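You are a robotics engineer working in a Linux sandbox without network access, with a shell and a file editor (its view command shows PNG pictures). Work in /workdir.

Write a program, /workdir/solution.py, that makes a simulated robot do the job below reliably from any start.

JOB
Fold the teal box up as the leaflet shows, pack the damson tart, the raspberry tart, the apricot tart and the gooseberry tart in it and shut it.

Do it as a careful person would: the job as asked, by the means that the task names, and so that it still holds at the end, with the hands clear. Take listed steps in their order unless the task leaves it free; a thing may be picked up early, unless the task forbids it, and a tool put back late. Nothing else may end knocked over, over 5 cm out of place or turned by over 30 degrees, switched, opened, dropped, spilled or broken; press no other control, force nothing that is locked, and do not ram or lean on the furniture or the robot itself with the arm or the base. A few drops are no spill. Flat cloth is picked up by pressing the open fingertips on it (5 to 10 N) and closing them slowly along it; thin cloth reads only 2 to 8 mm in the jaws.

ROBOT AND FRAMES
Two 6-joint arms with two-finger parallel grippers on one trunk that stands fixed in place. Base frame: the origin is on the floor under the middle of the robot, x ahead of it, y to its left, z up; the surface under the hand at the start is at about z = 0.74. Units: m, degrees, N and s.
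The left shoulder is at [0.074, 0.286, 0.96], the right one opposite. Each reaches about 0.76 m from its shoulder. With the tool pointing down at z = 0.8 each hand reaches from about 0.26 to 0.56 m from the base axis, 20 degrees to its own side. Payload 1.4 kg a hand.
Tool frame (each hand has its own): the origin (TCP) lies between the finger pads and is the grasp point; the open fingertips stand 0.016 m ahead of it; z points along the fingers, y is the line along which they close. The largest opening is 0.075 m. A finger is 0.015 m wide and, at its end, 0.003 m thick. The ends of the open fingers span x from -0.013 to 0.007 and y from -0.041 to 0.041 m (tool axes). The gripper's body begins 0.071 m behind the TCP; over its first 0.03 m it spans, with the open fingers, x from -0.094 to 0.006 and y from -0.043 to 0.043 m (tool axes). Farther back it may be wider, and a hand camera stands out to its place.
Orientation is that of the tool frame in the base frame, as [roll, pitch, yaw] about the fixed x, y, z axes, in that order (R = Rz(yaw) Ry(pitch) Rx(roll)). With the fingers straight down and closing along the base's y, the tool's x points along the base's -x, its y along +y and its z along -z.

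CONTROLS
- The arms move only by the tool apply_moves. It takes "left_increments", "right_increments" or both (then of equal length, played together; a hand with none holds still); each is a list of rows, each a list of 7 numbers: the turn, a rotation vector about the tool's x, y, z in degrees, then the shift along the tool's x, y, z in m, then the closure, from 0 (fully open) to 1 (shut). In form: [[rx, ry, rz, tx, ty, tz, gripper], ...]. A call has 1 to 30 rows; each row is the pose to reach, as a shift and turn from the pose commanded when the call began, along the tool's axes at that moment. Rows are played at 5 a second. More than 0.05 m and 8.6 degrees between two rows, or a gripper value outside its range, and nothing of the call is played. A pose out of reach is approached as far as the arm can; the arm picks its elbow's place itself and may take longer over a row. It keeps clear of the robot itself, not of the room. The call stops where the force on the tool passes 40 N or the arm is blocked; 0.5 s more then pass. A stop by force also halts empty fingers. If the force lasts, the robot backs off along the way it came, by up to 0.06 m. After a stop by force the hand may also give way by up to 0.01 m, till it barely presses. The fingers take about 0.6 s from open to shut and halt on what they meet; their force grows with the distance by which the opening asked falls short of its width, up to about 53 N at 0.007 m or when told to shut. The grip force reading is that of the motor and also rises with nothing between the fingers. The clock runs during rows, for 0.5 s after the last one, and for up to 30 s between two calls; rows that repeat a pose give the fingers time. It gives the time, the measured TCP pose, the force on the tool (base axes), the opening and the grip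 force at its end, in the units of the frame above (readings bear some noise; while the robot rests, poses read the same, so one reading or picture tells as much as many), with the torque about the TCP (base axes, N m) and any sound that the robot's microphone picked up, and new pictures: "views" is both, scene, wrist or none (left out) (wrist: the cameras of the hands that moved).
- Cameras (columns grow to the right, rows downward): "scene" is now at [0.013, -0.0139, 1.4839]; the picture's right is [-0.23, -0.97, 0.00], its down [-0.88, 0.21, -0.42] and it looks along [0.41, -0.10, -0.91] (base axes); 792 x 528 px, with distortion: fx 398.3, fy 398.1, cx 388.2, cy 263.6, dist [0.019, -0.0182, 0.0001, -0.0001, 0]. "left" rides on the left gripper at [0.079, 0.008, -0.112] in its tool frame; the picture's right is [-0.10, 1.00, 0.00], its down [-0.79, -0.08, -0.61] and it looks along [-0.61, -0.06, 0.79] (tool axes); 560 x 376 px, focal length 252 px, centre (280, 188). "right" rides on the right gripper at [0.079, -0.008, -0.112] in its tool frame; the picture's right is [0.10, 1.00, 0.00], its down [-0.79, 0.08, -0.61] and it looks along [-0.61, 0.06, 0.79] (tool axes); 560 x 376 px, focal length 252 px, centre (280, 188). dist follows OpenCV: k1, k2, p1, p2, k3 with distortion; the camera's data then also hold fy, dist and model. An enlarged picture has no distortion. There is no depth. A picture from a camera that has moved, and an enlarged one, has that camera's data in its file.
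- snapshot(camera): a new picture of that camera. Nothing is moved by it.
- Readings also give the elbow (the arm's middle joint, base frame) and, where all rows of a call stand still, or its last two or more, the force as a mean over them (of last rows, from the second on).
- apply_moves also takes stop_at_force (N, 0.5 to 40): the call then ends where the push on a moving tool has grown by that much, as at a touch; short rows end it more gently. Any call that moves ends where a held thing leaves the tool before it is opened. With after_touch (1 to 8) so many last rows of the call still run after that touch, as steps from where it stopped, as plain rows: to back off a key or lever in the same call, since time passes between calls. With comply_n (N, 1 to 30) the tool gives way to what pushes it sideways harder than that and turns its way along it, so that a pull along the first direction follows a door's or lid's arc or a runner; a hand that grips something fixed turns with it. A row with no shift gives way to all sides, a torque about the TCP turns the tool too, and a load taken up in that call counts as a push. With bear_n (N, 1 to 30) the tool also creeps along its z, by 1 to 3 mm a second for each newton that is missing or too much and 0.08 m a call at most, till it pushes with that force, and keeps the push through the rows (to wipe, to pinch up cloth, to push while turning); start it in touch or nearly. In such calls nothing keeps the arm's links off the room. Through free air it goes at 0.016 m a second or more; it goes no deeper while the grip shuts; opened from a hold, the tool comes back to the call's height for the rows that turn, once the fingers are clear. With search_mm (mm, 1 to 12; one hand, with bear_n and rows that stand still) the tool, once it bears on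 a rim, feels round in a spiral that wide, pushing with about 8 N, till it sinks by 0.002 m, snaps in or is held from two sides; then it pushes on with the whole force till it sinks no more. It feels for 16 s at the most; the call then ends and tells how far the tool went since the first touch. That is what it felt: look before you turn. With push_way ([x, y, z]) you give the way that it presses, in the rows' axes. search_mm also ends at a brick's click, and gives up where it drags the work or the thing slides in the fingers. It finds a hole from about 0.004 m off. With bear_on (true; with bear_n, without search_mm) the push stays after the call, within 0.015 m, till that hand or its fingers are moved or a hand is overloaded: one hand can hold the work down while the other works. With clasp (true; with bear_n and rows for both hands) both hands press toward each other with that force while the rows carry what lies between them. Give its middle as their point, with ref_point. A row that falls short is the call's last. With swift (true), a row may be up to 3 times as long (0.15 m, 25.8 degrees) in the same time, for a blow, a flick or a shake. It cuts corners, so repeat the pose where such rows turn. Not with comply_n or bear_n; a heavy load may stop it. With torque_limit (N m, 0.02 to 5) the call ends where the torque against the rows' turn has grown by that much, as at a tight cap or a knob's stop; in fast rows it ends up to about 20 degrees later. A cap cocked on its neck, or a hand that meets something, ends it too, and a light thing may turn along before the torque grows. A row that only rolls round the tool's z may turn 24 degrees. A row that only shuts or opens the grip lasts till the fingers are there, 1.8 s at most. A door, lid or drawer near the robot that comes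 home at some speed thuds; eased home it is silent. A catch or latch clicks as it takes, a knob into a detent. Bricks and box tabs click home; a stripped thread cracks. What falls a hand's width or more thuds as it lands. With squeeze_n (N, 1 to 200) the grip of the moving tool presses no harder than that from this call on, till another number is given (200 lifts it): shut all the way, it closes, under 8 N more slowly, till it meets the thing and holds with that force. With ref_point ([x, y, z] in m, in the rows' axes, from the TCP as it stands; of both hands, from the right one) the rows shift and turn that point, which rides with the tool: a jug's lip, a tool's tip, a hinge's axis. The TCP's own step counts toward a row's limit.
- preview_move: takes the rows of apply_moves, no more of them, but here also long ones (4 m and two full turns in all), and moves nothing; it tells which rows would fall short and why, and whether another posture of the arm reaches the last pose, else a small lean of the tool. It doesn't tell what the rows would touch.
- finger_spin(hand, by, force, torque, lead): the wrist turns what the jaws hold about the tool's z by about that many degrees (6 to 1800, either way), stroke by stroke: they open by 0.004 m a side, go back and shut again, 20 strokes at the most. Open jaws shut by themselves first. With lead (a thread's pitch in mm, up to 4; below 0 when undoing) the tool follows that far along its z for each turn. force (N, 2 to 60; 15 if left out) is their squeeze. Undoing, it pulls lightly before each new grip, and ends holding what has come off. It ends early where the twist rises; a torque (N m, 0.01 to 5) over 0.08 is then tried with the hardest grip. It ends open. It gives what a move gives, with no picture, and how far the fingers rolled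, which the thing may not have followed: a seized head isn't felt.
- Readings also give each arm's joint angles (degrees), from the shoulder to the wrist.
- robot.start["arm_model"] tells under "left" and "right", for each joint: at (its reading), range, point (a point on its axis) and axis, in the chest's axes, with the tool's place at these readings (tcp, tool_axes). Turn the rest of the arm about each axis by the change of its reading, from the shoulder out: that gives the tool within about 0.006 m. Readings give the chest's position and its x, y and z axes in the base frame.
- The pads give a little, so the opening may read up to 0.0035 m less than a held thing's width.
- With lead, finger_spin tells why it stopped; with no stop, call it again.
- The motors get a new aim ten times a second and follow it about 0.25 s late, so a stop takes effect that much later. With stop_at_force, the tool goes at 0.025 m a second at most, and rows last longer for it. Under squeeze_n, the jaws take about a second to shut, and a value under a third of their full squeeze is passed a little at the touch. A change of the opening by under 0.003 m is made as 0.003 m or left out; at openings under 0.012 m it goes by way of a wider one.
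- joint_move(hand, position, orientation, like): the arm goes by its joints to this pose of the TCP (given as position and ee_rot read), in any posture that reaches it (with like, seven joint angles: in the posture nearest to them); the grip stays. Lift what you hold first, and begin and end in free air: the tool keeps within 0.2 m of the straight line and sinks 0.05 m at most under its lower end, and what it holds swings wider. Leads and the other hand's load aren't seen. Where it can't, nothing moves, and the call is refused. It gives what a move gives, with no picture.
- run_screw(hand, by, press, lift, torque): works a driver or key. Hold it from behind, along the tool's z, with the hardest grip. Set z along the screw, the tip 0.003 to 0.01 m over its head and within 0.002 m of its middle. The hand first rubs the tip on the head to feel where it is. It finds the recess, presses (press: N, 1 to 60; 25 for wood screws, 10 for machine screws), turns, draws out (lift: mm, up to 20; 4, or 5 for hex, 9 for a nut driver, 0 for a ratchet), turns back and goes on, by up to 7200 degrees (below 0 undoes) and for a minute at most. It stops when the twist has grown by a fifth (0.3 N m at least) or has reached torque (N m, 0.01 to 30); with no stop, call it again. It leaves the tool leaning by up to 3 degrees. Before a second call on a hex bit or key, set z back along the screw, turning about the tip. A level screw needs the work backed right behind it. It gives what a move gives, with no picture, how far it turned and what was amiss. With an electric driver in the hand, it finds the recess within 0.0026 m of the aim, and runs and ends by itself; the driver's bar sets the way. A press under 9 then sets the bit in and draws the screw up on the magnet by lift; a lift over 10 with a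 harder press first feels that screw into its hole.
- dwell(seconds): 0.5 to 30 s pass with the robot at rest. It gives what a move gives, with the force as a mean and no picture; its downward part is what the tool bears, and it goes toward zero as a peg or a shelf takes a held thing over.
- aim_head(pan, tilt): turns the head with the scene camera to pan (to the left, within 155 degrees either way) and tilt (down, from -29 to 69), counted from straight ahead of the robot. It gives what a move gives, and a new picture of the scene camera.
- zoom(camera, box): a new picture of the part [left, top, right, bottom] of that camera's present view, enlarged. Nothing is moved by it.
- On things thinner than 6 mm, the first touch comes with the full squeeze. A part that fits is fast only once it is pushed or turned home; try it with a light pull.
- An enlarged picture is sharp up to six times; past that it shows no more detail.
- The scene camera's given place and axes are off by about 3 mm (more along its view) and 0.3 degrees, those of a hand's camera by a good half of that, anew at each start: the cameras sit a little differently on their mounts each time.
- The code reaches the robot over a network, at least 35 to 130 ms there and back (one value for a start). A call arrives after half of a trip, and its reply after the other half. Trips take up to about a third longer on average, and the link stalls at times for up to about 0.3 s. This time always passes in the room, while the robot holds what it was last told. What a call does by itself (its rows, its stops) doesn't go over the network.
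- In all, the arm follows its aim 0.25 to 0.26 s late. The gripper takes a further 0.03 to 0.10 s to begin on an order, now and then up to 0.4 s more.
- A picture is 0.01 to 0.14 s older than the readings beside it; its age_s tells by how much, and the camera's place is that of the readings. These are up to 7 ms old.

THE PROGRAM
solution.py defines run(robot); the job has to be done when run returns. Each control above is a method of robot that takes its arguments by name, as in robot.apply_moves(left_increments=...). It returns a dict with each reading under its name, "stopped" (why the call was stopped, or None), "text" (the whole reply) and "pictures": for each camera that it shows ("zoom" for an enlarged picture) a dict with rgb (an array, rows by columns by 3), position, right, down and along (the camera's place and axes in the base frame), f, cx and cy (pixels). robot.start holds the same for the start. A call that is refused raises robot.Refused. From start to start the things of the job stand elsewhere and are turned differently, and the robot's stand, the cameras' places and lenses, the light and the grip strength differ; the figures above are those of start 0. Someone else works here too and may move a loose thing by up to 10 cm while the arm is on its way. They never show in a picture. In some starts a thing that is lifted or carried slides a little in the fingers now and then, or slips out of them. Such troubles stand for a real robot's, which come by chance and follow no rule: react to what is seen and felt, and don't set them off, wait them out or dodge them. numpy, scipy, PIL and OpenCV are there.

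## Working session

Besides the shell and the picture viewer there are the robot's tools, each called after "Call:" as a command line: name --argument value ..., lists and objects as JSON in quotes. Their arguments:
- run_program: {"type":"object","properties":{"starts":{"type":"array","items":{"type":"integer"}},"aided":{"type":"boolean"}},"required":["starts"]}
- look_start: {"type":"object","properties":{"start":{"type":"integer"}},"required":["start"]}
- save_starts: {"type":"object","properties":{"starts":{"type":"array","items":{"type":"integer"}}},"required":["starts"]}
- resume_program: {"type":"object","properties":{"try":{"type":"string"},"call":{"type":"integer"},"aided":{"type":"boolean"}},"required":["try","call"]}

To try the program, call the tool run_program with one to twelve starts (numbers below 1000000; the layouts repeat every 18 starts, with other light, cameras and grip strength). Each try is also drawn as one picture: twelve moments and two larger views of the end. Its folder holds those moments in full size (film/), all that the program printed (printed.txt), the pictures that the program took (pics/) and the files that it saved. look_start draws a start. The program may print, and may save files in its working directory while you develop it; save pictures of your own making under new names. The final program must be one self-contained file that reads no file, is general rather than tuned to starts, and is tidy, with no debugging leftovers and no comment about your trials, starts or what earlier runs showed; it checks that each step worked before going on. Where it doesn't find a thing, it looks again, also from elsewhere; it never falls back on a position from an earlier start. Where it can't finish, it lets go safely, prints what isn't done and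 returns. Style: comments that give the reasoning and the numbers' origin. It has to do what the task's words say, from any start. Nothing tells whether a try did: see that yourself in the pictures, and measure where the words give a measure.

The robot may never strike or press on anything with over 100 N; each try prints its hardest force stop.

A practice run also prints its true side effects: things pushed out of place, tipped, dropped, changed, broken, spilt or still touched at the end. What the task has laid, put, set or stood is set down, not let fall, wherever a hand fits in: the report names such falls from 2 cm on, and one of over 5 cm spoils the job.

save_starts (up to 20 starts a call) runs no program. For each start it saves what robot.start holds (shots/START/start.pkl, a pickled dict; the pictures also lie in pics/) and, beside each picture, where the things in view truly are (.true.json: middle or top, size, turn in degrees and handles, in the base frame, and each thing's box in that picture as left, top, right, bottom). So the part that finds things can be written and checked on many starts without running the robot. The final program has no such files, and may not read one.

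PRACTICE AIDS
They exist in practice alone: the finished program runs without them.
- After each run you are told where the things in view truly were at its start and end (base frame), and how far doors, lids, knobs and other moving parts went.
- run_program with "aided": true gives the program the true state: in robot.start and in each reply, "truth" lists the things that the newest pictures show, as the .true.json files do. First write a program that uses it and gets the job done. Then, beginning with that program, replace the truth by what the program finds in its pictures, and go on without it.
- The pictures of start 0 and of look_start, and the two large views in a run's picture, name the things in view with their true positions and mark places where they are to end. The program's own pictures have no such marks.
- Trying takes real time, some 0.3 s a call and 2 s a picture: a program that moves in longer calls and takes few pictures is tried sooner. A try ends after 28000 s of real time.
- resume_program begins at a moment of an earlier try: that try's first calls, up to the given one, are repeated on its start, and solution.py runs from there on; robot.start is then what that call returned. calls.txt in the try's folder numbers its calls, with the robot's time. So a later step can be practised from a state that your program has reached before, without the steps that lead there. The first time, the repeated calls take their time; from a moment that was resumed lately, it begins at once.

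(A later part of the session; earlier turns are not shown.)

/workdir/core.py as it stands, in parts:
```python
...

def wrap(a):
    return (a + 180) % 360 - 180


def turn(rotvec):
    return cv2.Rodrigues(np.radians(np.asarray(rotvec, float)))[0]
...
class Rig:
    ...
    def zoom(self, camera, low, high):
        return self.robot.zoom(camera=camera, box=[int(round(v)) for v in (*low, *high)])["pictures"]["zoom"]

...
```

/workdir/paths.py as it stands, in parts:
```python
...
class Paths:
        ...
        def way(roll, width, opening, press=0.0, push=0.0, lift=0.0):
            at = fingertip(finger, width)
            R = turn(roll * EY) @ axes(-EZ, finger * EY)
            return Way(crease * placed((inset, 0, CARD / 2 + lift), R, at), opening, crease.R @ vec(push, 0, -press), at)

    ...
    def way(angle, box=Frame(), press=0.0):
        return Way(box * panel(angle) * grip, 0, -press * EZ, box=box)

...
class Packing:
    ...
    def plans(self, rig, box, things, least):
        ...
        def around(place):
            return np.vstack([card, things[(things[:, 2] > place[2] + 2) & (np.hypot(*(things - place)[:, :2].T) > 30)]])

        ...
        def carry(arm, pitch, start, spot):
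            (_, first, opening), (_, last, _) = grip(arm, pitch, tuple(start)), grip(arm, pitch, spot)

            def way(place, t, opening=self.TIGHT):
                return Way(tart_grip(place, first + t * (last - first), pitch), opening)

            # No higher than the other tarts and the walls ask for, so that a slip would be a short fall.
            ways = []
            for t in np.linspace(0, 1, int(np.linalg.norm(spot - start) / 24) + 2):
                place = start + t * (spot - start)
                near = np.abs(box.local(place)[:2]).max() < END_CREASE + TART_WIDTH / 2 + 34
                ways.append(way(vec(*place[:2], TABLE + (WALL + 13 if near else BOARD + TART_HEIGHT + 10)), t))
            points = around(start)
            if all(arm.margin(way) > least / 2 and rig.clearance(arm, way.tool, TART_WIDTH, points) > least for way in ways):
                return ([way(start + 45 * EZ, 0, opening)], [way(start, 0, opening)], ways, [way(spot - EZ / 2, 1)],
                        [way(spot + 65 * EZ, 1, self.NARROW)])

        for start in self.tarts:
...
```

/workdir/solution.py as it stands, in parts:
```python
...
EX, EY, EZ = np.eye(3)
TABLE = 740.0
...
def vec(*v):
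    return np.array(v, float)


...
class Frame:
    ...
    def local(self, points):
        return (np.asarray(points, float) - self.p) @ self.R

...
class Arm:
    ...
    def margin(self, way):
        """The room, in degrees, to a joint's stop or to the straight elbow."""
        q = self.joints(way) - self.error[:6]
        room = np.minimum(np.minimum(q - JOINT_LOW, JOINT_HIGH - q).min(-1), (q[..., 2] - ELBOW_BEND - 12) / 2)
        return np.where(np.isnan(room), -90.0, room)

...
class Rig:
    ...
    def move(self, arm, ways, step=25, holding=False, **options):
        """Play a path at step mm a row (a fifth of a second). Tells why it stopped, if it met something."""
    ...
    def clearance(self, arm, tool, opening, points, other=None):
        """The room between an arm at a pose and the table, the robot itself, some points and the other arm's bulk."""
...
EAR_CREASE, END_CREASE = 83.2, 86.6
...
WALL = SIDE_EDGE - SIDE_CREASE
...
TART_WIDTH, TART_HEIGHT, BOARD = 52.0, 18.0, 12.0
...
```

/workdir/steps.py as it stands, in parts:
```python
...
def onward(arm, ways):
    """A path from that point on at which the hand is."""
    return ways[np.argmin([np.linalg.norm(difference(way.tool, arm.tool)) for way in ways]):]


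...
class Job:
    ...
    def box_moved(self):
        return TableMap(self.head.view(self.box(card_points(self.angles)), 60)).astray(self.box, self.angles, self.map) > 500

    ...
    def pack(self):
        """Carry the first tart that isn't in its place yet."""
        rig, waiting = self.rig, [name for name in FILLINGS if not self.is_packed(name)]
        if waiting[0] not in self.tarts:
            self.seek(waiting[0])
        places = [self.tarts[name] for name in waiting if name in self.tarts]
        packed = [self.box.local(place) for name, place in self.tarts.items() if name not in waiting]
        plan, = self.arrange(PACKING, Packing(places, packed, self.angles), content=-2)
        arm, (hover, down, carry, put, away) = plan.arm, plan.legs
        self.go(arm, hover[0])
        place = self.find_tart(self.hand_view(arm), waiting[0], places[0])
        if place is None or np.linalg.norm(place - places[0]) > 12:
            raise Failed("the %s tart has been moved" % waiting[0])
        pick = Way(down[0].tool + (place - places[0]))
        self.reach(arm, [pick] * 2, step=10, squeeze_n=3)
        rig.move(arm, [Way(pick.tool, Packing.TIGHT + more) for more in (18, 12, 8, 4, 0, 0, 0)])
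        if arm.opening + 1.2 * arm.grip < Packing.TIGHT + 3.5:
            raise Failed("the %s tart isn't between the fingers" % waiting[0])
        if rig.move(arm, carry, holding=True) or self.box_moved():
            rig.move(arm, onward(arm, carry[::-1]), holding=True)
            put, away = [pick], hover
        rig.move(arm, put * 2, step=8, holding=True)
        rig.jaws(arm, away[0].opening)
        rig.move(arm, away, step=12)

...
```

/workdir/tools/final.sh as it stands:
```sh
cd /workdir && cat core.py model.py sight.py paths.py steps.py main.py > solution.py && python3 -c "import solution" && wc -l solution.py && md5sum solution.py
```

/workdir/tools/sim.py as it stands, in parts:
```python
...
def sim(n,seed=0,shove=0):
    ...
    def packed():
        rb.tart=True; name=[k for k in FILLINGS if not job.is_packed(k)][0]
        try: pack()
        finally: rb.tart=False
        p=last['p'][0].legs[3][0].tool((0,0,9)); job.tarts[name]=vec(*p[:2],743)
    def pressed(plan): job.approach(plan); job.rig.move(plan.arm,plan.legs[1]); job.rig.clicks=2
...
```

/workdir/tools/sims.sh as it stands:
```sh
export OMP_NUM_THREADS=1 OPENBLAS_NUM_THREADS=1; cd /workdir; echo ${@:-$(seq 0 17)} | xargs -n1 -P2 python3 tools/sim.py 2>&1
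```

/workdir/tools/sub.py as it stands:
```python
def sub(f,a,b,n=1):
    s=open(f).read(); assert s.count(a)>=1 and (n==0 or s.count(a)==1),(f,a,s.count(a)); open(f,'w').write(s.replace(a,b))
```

View /tmp/a.png

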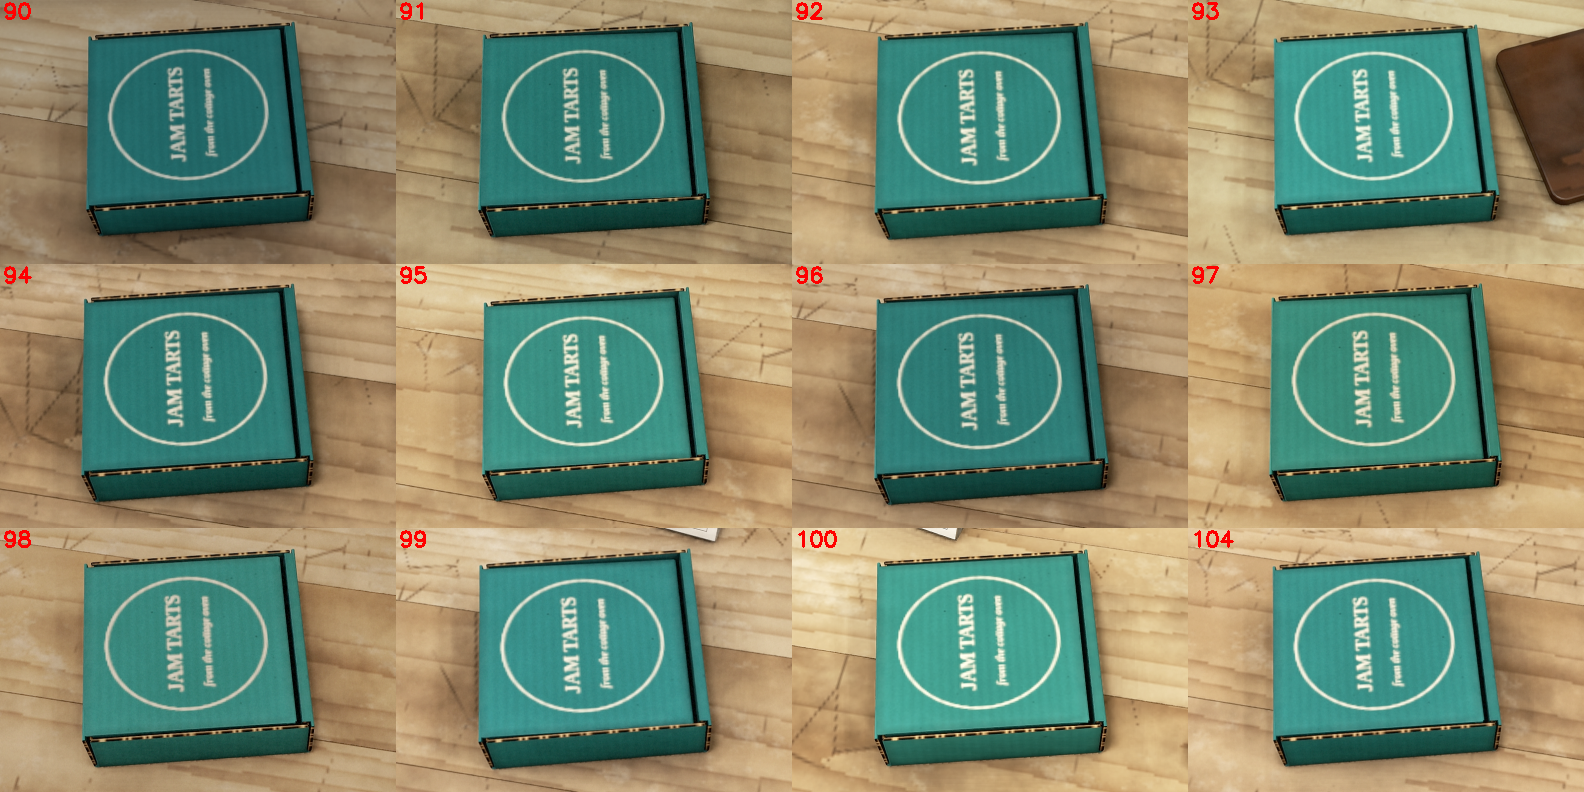

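```bash
cd /workdir && for s in 91 96; do tail -125 runs/088_start$s/calls.txt | head -103 | awk '{printf "%s%s%.1f ", (substr($4,1,1)=="d"?"\n#" $1 " ":""), substr($4,1,1), $2-p; p=$2}'; echo; done; python3 - <<'E'
import glob,cv2,numpy as np
ims=[]
for s,sl in ((91,slice(-15,-7)),(96,slice(-15,-7))):
    for f in sorted(glob.glob('runs/088_start%d/pics/*zoom.png'%s),key=lambda f:int(f.split('/')[-1].split('_')[0]))[sl]:
        im=cv2.resize(cv2.imread(f),(396,264),interpolation=cv2.INTER_AREA); im=(255*(im/255.)**0.75).astype(np.uint8); cv2.putText(im,f[-12:-9],(3,18),0,.6,(0,0,255),2); ims.append(im)
cv2.imwrite('/tmp/a.png',np.vstack([np.hstack(ims[i:i+4]) for i in range(0,len(ims),4)]))
E
```

```text
a1119.2 
#448 d7.6 a4.2 a1.2 a1.0 a5.9 j0.8 z0.1 z0.2 a10.8 z0.2 a1.6 a1.8 a0.8 a4.6 a0.8 a1.2 a1.0 a6.7 a2.5 j0.8 z0.1 z0.2 a5.1 z0.1 a2.4 a1.0 a0.8 a6.6 a1.4 
#477 d7.6 a3.5 a1.2 a1.0 a5.7 j0.8 z0.1 z0.2 a11.3 a2.8 
#487 d1.1 z0.1 a1.9 a3.4 a3.8 z0.1 a2.4 a1.4 a1.8 a6.7 a4.4 j0.8 z0.1 z0.2 a8.8 a2.4 
#503 d1.1 z0.1 a1.9 a3.7 a4.0 z0.1 a2.5 a1.4 a1.8 a6.6 a4.0 j0.8 z0.2 z0.1 a8.6 a2.6 
#519 d1.1 z0.1 a1.9 a3.7 a4.1 a0.8 a1.4 a1.6 a6.7 a4.4 j0.8 z0.1 z0.2 a8.4 a2.2 
#534 d1.1 z0.1 a1.8 a3.0 a3.5 z0.1 a2.4 a1.4 a1.8 a6.7 a4.2 j0.8 z0.1 z0.2 a8.4 a2.8 
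z1211.5 z0.2 a5.8 z0.1 a2.4 a1.8 a1.2 a6.8 
#497 d7.6 a3.4 a1.4 a1.0 a5.3 j0.8 z0.1 z0.2 a10.8 
#506 d1.1 z0.1 a1.9 a3.5 a5.3 z0.1 a2.4 a1.4 a1.8 a6.7 a4.4 j0.8 z0.1 z0.2 a8.7 a1.2 
#522 d1.1 z0.1 a1.9 a3.2 a4.6 z0.1 a2.4 a1.5 a1.8 a6.7 a4.6 j0.8 z0.1 z0.2 a8.3 
#537 d1.1 z0.1 a0.8 a1.3 a1.6 a6.4 j0.9 z0.1 z0.2 a8.2 
#547 d1.1 z0.1 a1.9 a3.5 a1.3 a0.8 a1.4 a1.6 a6.5 j0.8 z0.1 z0.1 a8.3 
#560 d1.1 z0.1 a1.9 a3.0 a4.6 z0.1 a2.4 a1.4 a1.8 a6.7 a4.2 j0.8 z0.1 z0.2 a8.4 a1.4 
#576 d1.1 z0.0 a1.9 a3.8 a3.8 z0.1 a2.4 a1.5 a1.8 a6.7 a4.3 j0.8 z0.1 z0.3 a8.3 a2.6 
```

View /tmp/a.png

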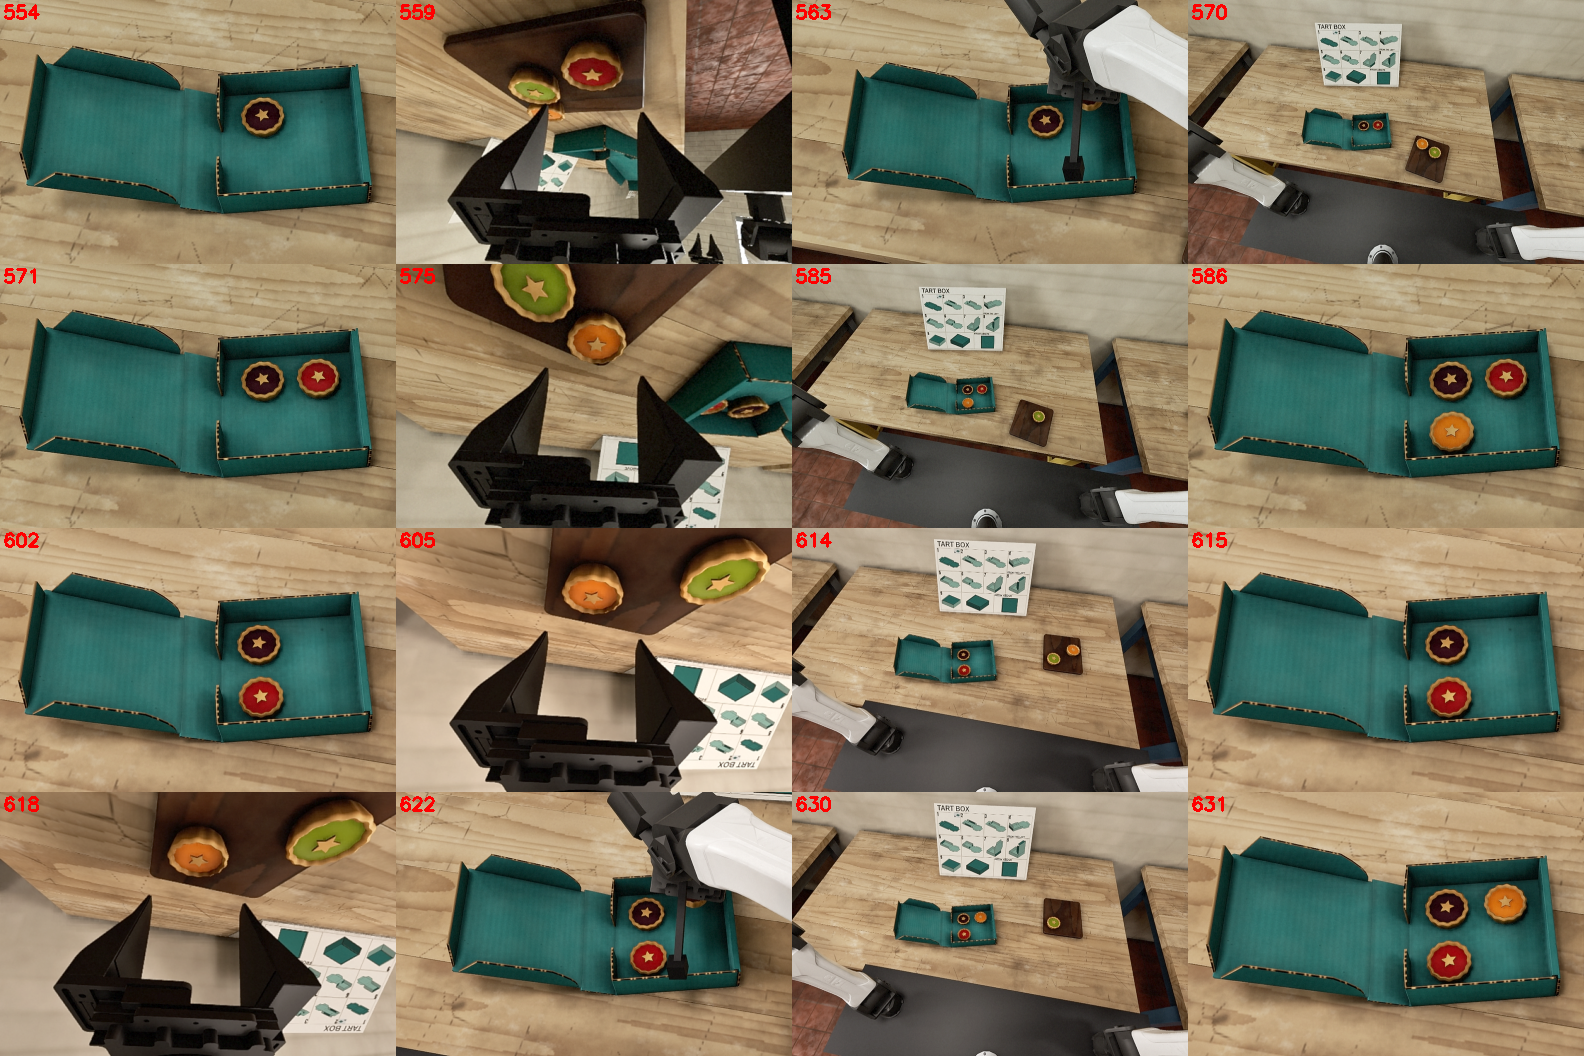

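```bash
cd /workdir && python3 - <<'E'
exec(open('tools/sub.py').read())
sub('paths.py','''            ways = []
            for t in np.linspace(0, 1, int(np.linalg.norm(spot - start) / 24) + 2):
                place = start + t * (spot - start)
                near = np.abs(box.local(place)[:2]).max() < END_CREASE + TART_WIDTH / 2 + 34
                ways.append(way(vec(*place[:2], TABLE + (WALL + 13 if near else BOARD + TART_HEIGHT + 10)), t))
            points = around(start)
            if all(arm.margin(way) > least / 2 and rig.clearance(arm, way.tool, TART_WIDTH, points) > least for way in ways):
                return ([way(start + 45 * EZ, 0, opening)], [way(start, 0, opening)], ways, [way(spot - EZ / 2, 1)],
                        [way(spot + 65 * EZ, 1, self.NARROW)])
''','''            low, high, points = [], [], around(start)
            for t in np.linspace(0, 1, int(np.linalg.norm(spot - start) / 24) + 2):
                place = start + t * (spot - start)
                if np.abs(box.local(place)[:2]).max() < END_CREASE + TART_WIDTH / 2 + 34:
                    high.append(way(vec(*place[:2], TABLE + WALL + 12), t))
                else:
                    low.append(way(vec(*place[:2], TABLE + BOARD + TART_HEIGHT + 10), t))
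            if all(arm.margin(way) > least / 2 and rig.clearance(arm, way.tool, TART_WIDTH, points) > least for way in low + high):
                # The pose over the spot is repeated, or the arm would cut that corner.
                return ([way(start + 45 * EZ, 0, opening)], [way(start, 0, opening)], low,
                        high + high[-1:] + [way(spot + 20 * EZ, 1)], [way(spot - EZ / 2, 1)], [way(spot + 65 * EZ, 1, self.NARROW)])
''')
sub('steps.py','(hover, down, carry, put, away)','(hover, down, toward, over, put, away)')
sub('steps.py','''        if rig.move(arm, carry, holding=True) or self.box_moved():
            rig.move(arm, onward(arm, carry[::-1]), holding=True)
''','''        if rig.move(arm, toward, holding=True) or self.box_moved() or rig.move(arm, over, holding=True):
            rig.move(arm, onward(arm, (toward + over)[::-1]), holding=True)
''')
sub('steps.py','step=10, squeeze_n=3)','step=10, squeeze_n=4)')
E
sh tools/final.sh; python3 -m pyflakes solution.py 2>&1 | head -5; grep -n -i -E '#.*\b(run|runs|trial|tried|earlier|debug|todo)\b' solution.py | cut -c1-170; python3 - <<'E'
import re,ast
s=open('solution.py').read(); t=ast.parse(s)
names={n.name for n in ast.walk(t) if isinstance(n,(ast.FunctionDef,ast.ClassDef))}|{n.id for n in ast.walk(t) if isinstance(n,ast.Name) and n.id.isupper()}
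print('unused',[n for n in names if len(re.findall(r'\b%s\b'%n,s))<2], 'longest',max(map(len,s.splitlines())))
E
SEED=7 timeout 500 sh tools/sims.sh | sed 's/|sideL.*|goose/../' | cut -c1-60 | tr '\n' ';'
```

```text
2021 solution.py
a17ecde1cd105039a5ccbb89720bd177  solution.py
python3.13: No module named pyflakes
830:    # A panel looks much alike to either side of the line of sight, so the three best guesses that differ are tried.
unused ['__call__', 'wrap', '__add__', 'run', '__mul__'] longest 145
1  22s |sideL l4 l8 >(361 237 10) l6 |sideR l8 >(339 199 35);0  47s |sideL l8 >(401 239 15) l6 l6 |sideR >(363 240 10) l8;2  27s |sideL l7 l7 >(360 239 11) l6 |sideR l8 >(340 220 34);4  41s |sideL l3 NO ~(390 298 14) >(402 240 15) l6 l6 |sideR;5  26s |sideL l8 l7 >(357 239 10) l6 |sideR l8 >(351 219 36);6  30s |sideL l7 NO ~(400 221 -36) l7 l4 |sideR l8 >(340 201;7  31s |sideL ~(436 160 -15) l8 l7 >(362 241 10) l6 |sideR l;8  31s |sideL l8 >(401 242 14) l3 l4 |sideR l8 >(360 198 35);9  36s |sideL l7 NO ~(385 192 35) l6 l7 |sideR l8 >(348 180 ;10  34s |sideL ~(368 326 20) l8 >(400 200 20) l6 l4 |sideR l;11  27s |sideL l8 NO ~(389 266 -15) l-1 >(360 241 9) l6 |sid;12  21s |sideL l8 l8 >(361 281 11) l6 |sideR l8 >(360 260 45;3  300s |sideL l5 l8 >(359 239 9) l6 |sideR l8 >(380 199 40);13  36s |sideL l8 l6 l5 |sideR l5 >(351 180 34) l3 l6 |fearL;14  22s |sideL l8 l8 >(361 240 9) l6 |sideR l8 >(351 201 30);16  27s |sideL l8 >(399 240 14) l2 l5 |sideR l8 >(349 198 34;15  29s |sideL ~(387 218 -6) l8 >(399 239 15) l4 l5 |sideR l;17  21s |sideL l8 l8 >(359 242 10) l6 |sideR l8 >(340 218 35;
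```

```bash
cd /workdir && sed -i 's/legs\[3\]\[0\]/legs[4][0]/' tools/sim.py && python3 - <<'E'
exec(open('tools/sub.py').read())
sub('core.py','''def wrap(a):
    return (a + 180) % 360 - 180


''','')
E
sh tools/final.sh; SEED=7 timeout 560 sh tools/sims.sh | sed 's/|sideL.*|goose/../' | cut -c1-60 | tr '\n' ';'
```

```text
2017 solution.py
637f113f3bc0b31ed45061915d12ade4  solution.py
1  12s .. r3 |lid r8,l8;2  14s .. r2 |lid r7,l8;0  30s .. r3 |lid r8,l8;4  27s .. r4 |lid r8,l8;3  33s .. r2 |lid r7,l8;5  13s .. r3 |lid r7,l8;6  18s .. r3 |lid r8,l8;7  21s .. r3 |lid r7,l8;8  21s .. r0 |lid r8,l8;9  26s .. r3 |lid r8,l8;10  26s .. r2 |lid r8,l7;11  20s .. r3 |lid r8,l8;12  14s .. l6 |lid r7,l7;14  13s .. r3 |lid r7,l8;13  29s .. r2 |lid r7,l8;15  24s .. r2 |lid r7,l8;16  19s .. r2 |lid r8,l8;17  14s .. r3 |lid r8,l8;
```

```bash
cd /workdir && md5sum solution.py && wc -l solution.py && ls keep keep/final1 && diff keep/final1/solution.py solution.py
```

```text
637f113f3bc0b31ed45061915d12ade4  solution.py
2017 solution.py
keep:
c11
c13
core.py
core_c6.py
dev.py
exp_shut.py
exp_whole.py
final1
model.py
paths_074.py
paths_c6.py
paths_ramp.py
steps.py
steps_074.py
steps_c6.py
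steps_c6b.py
steps_ramp.py

keep/final1:
core.py
main.py
model.py
paths.py
sight.py
solution.py
steps.py
54,57d53
< def wrap(a):
<     return (a + 180) % 360 - 180
< 
< 
1450c1446
<             ways = []
---
>             low, high, points = [], [], around(start)
1453,1458c1449,1456
<                 near = np.abs(box.local(place)[:2]).max() < END_CREASE + TART_WIDTH / 2 + 34
<                 ways.append(way(vec(*place[:2], TABLE + (WALL + 13 if near else BOARD + TART_HEIGHT + 10)), t))
<             points = around(start)
<             if all(arm.margin(way) > least / 2 and rig.clearance(arm, way.tool, TART_WIDTH, points) > least for way in ways):
<                 return ([way(start + 45 * EZ, 0, opening)], [way(start, 0, opening)], ways, [way(spot - EZ / 2, 1)],
<                         [way(spot + 65 * EZ, 1, self.NARROW)])
---
>                 if np.abs(box.local(place)[:2]).max() < END_CREASE + TART_WIDTH / 2 + 34:
>                     high.append(way(vec(*place[:2], TABLE + WALL + 12), t))
>                 else:
>                     low.append(way(vec(*place[:2], TABLE + BOARD + TART_HEIGHT + 10), t))
>             if all(arm.margin(way) > least / 2 and rig.clearance(arm, way.tool, TART_WIDTH, points) > least for way in low + high):
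>                 # The pose over the spot is repeated, or the arm would cut that corner.
>                 return ([way(start + 45 * EZ, 0, opening)], [way(start, 0, opening)], low,
>                         high + high[-1:] + [way(spot + 20 * EZ, 1)], [way(spot - EZ / 2, 1)], [way(spot + 65 * EZ, 1, self.NARROW)])
1916c1914
<         arm, (hover, down, carry, put, away) = plan.arm, plan.legs
---
>         arm, (hover, down, toward, over, put, away) = plan.arm, plan.legs
1922c1920
<         self.reach(arm, [pick] * 2, step=10, squeeze_n=3)
---
>         self.reach(arm, [pick] * 2, step=10, squeeze_n=4)
1926,1927c1924,1925
<         if rig.move(arm, carry, holding=True) or self.box_moved():
<             rig.move(arm, onward(arm, carry[::-1]), holding=True)
---
>         if rig.move(arm, toward, holding=True) or self.box_moved() or rig.move(arm, over, holding=True):
>             rig.move(arm, onward(arm, (toward + over)[::-1]), holding=True)
```

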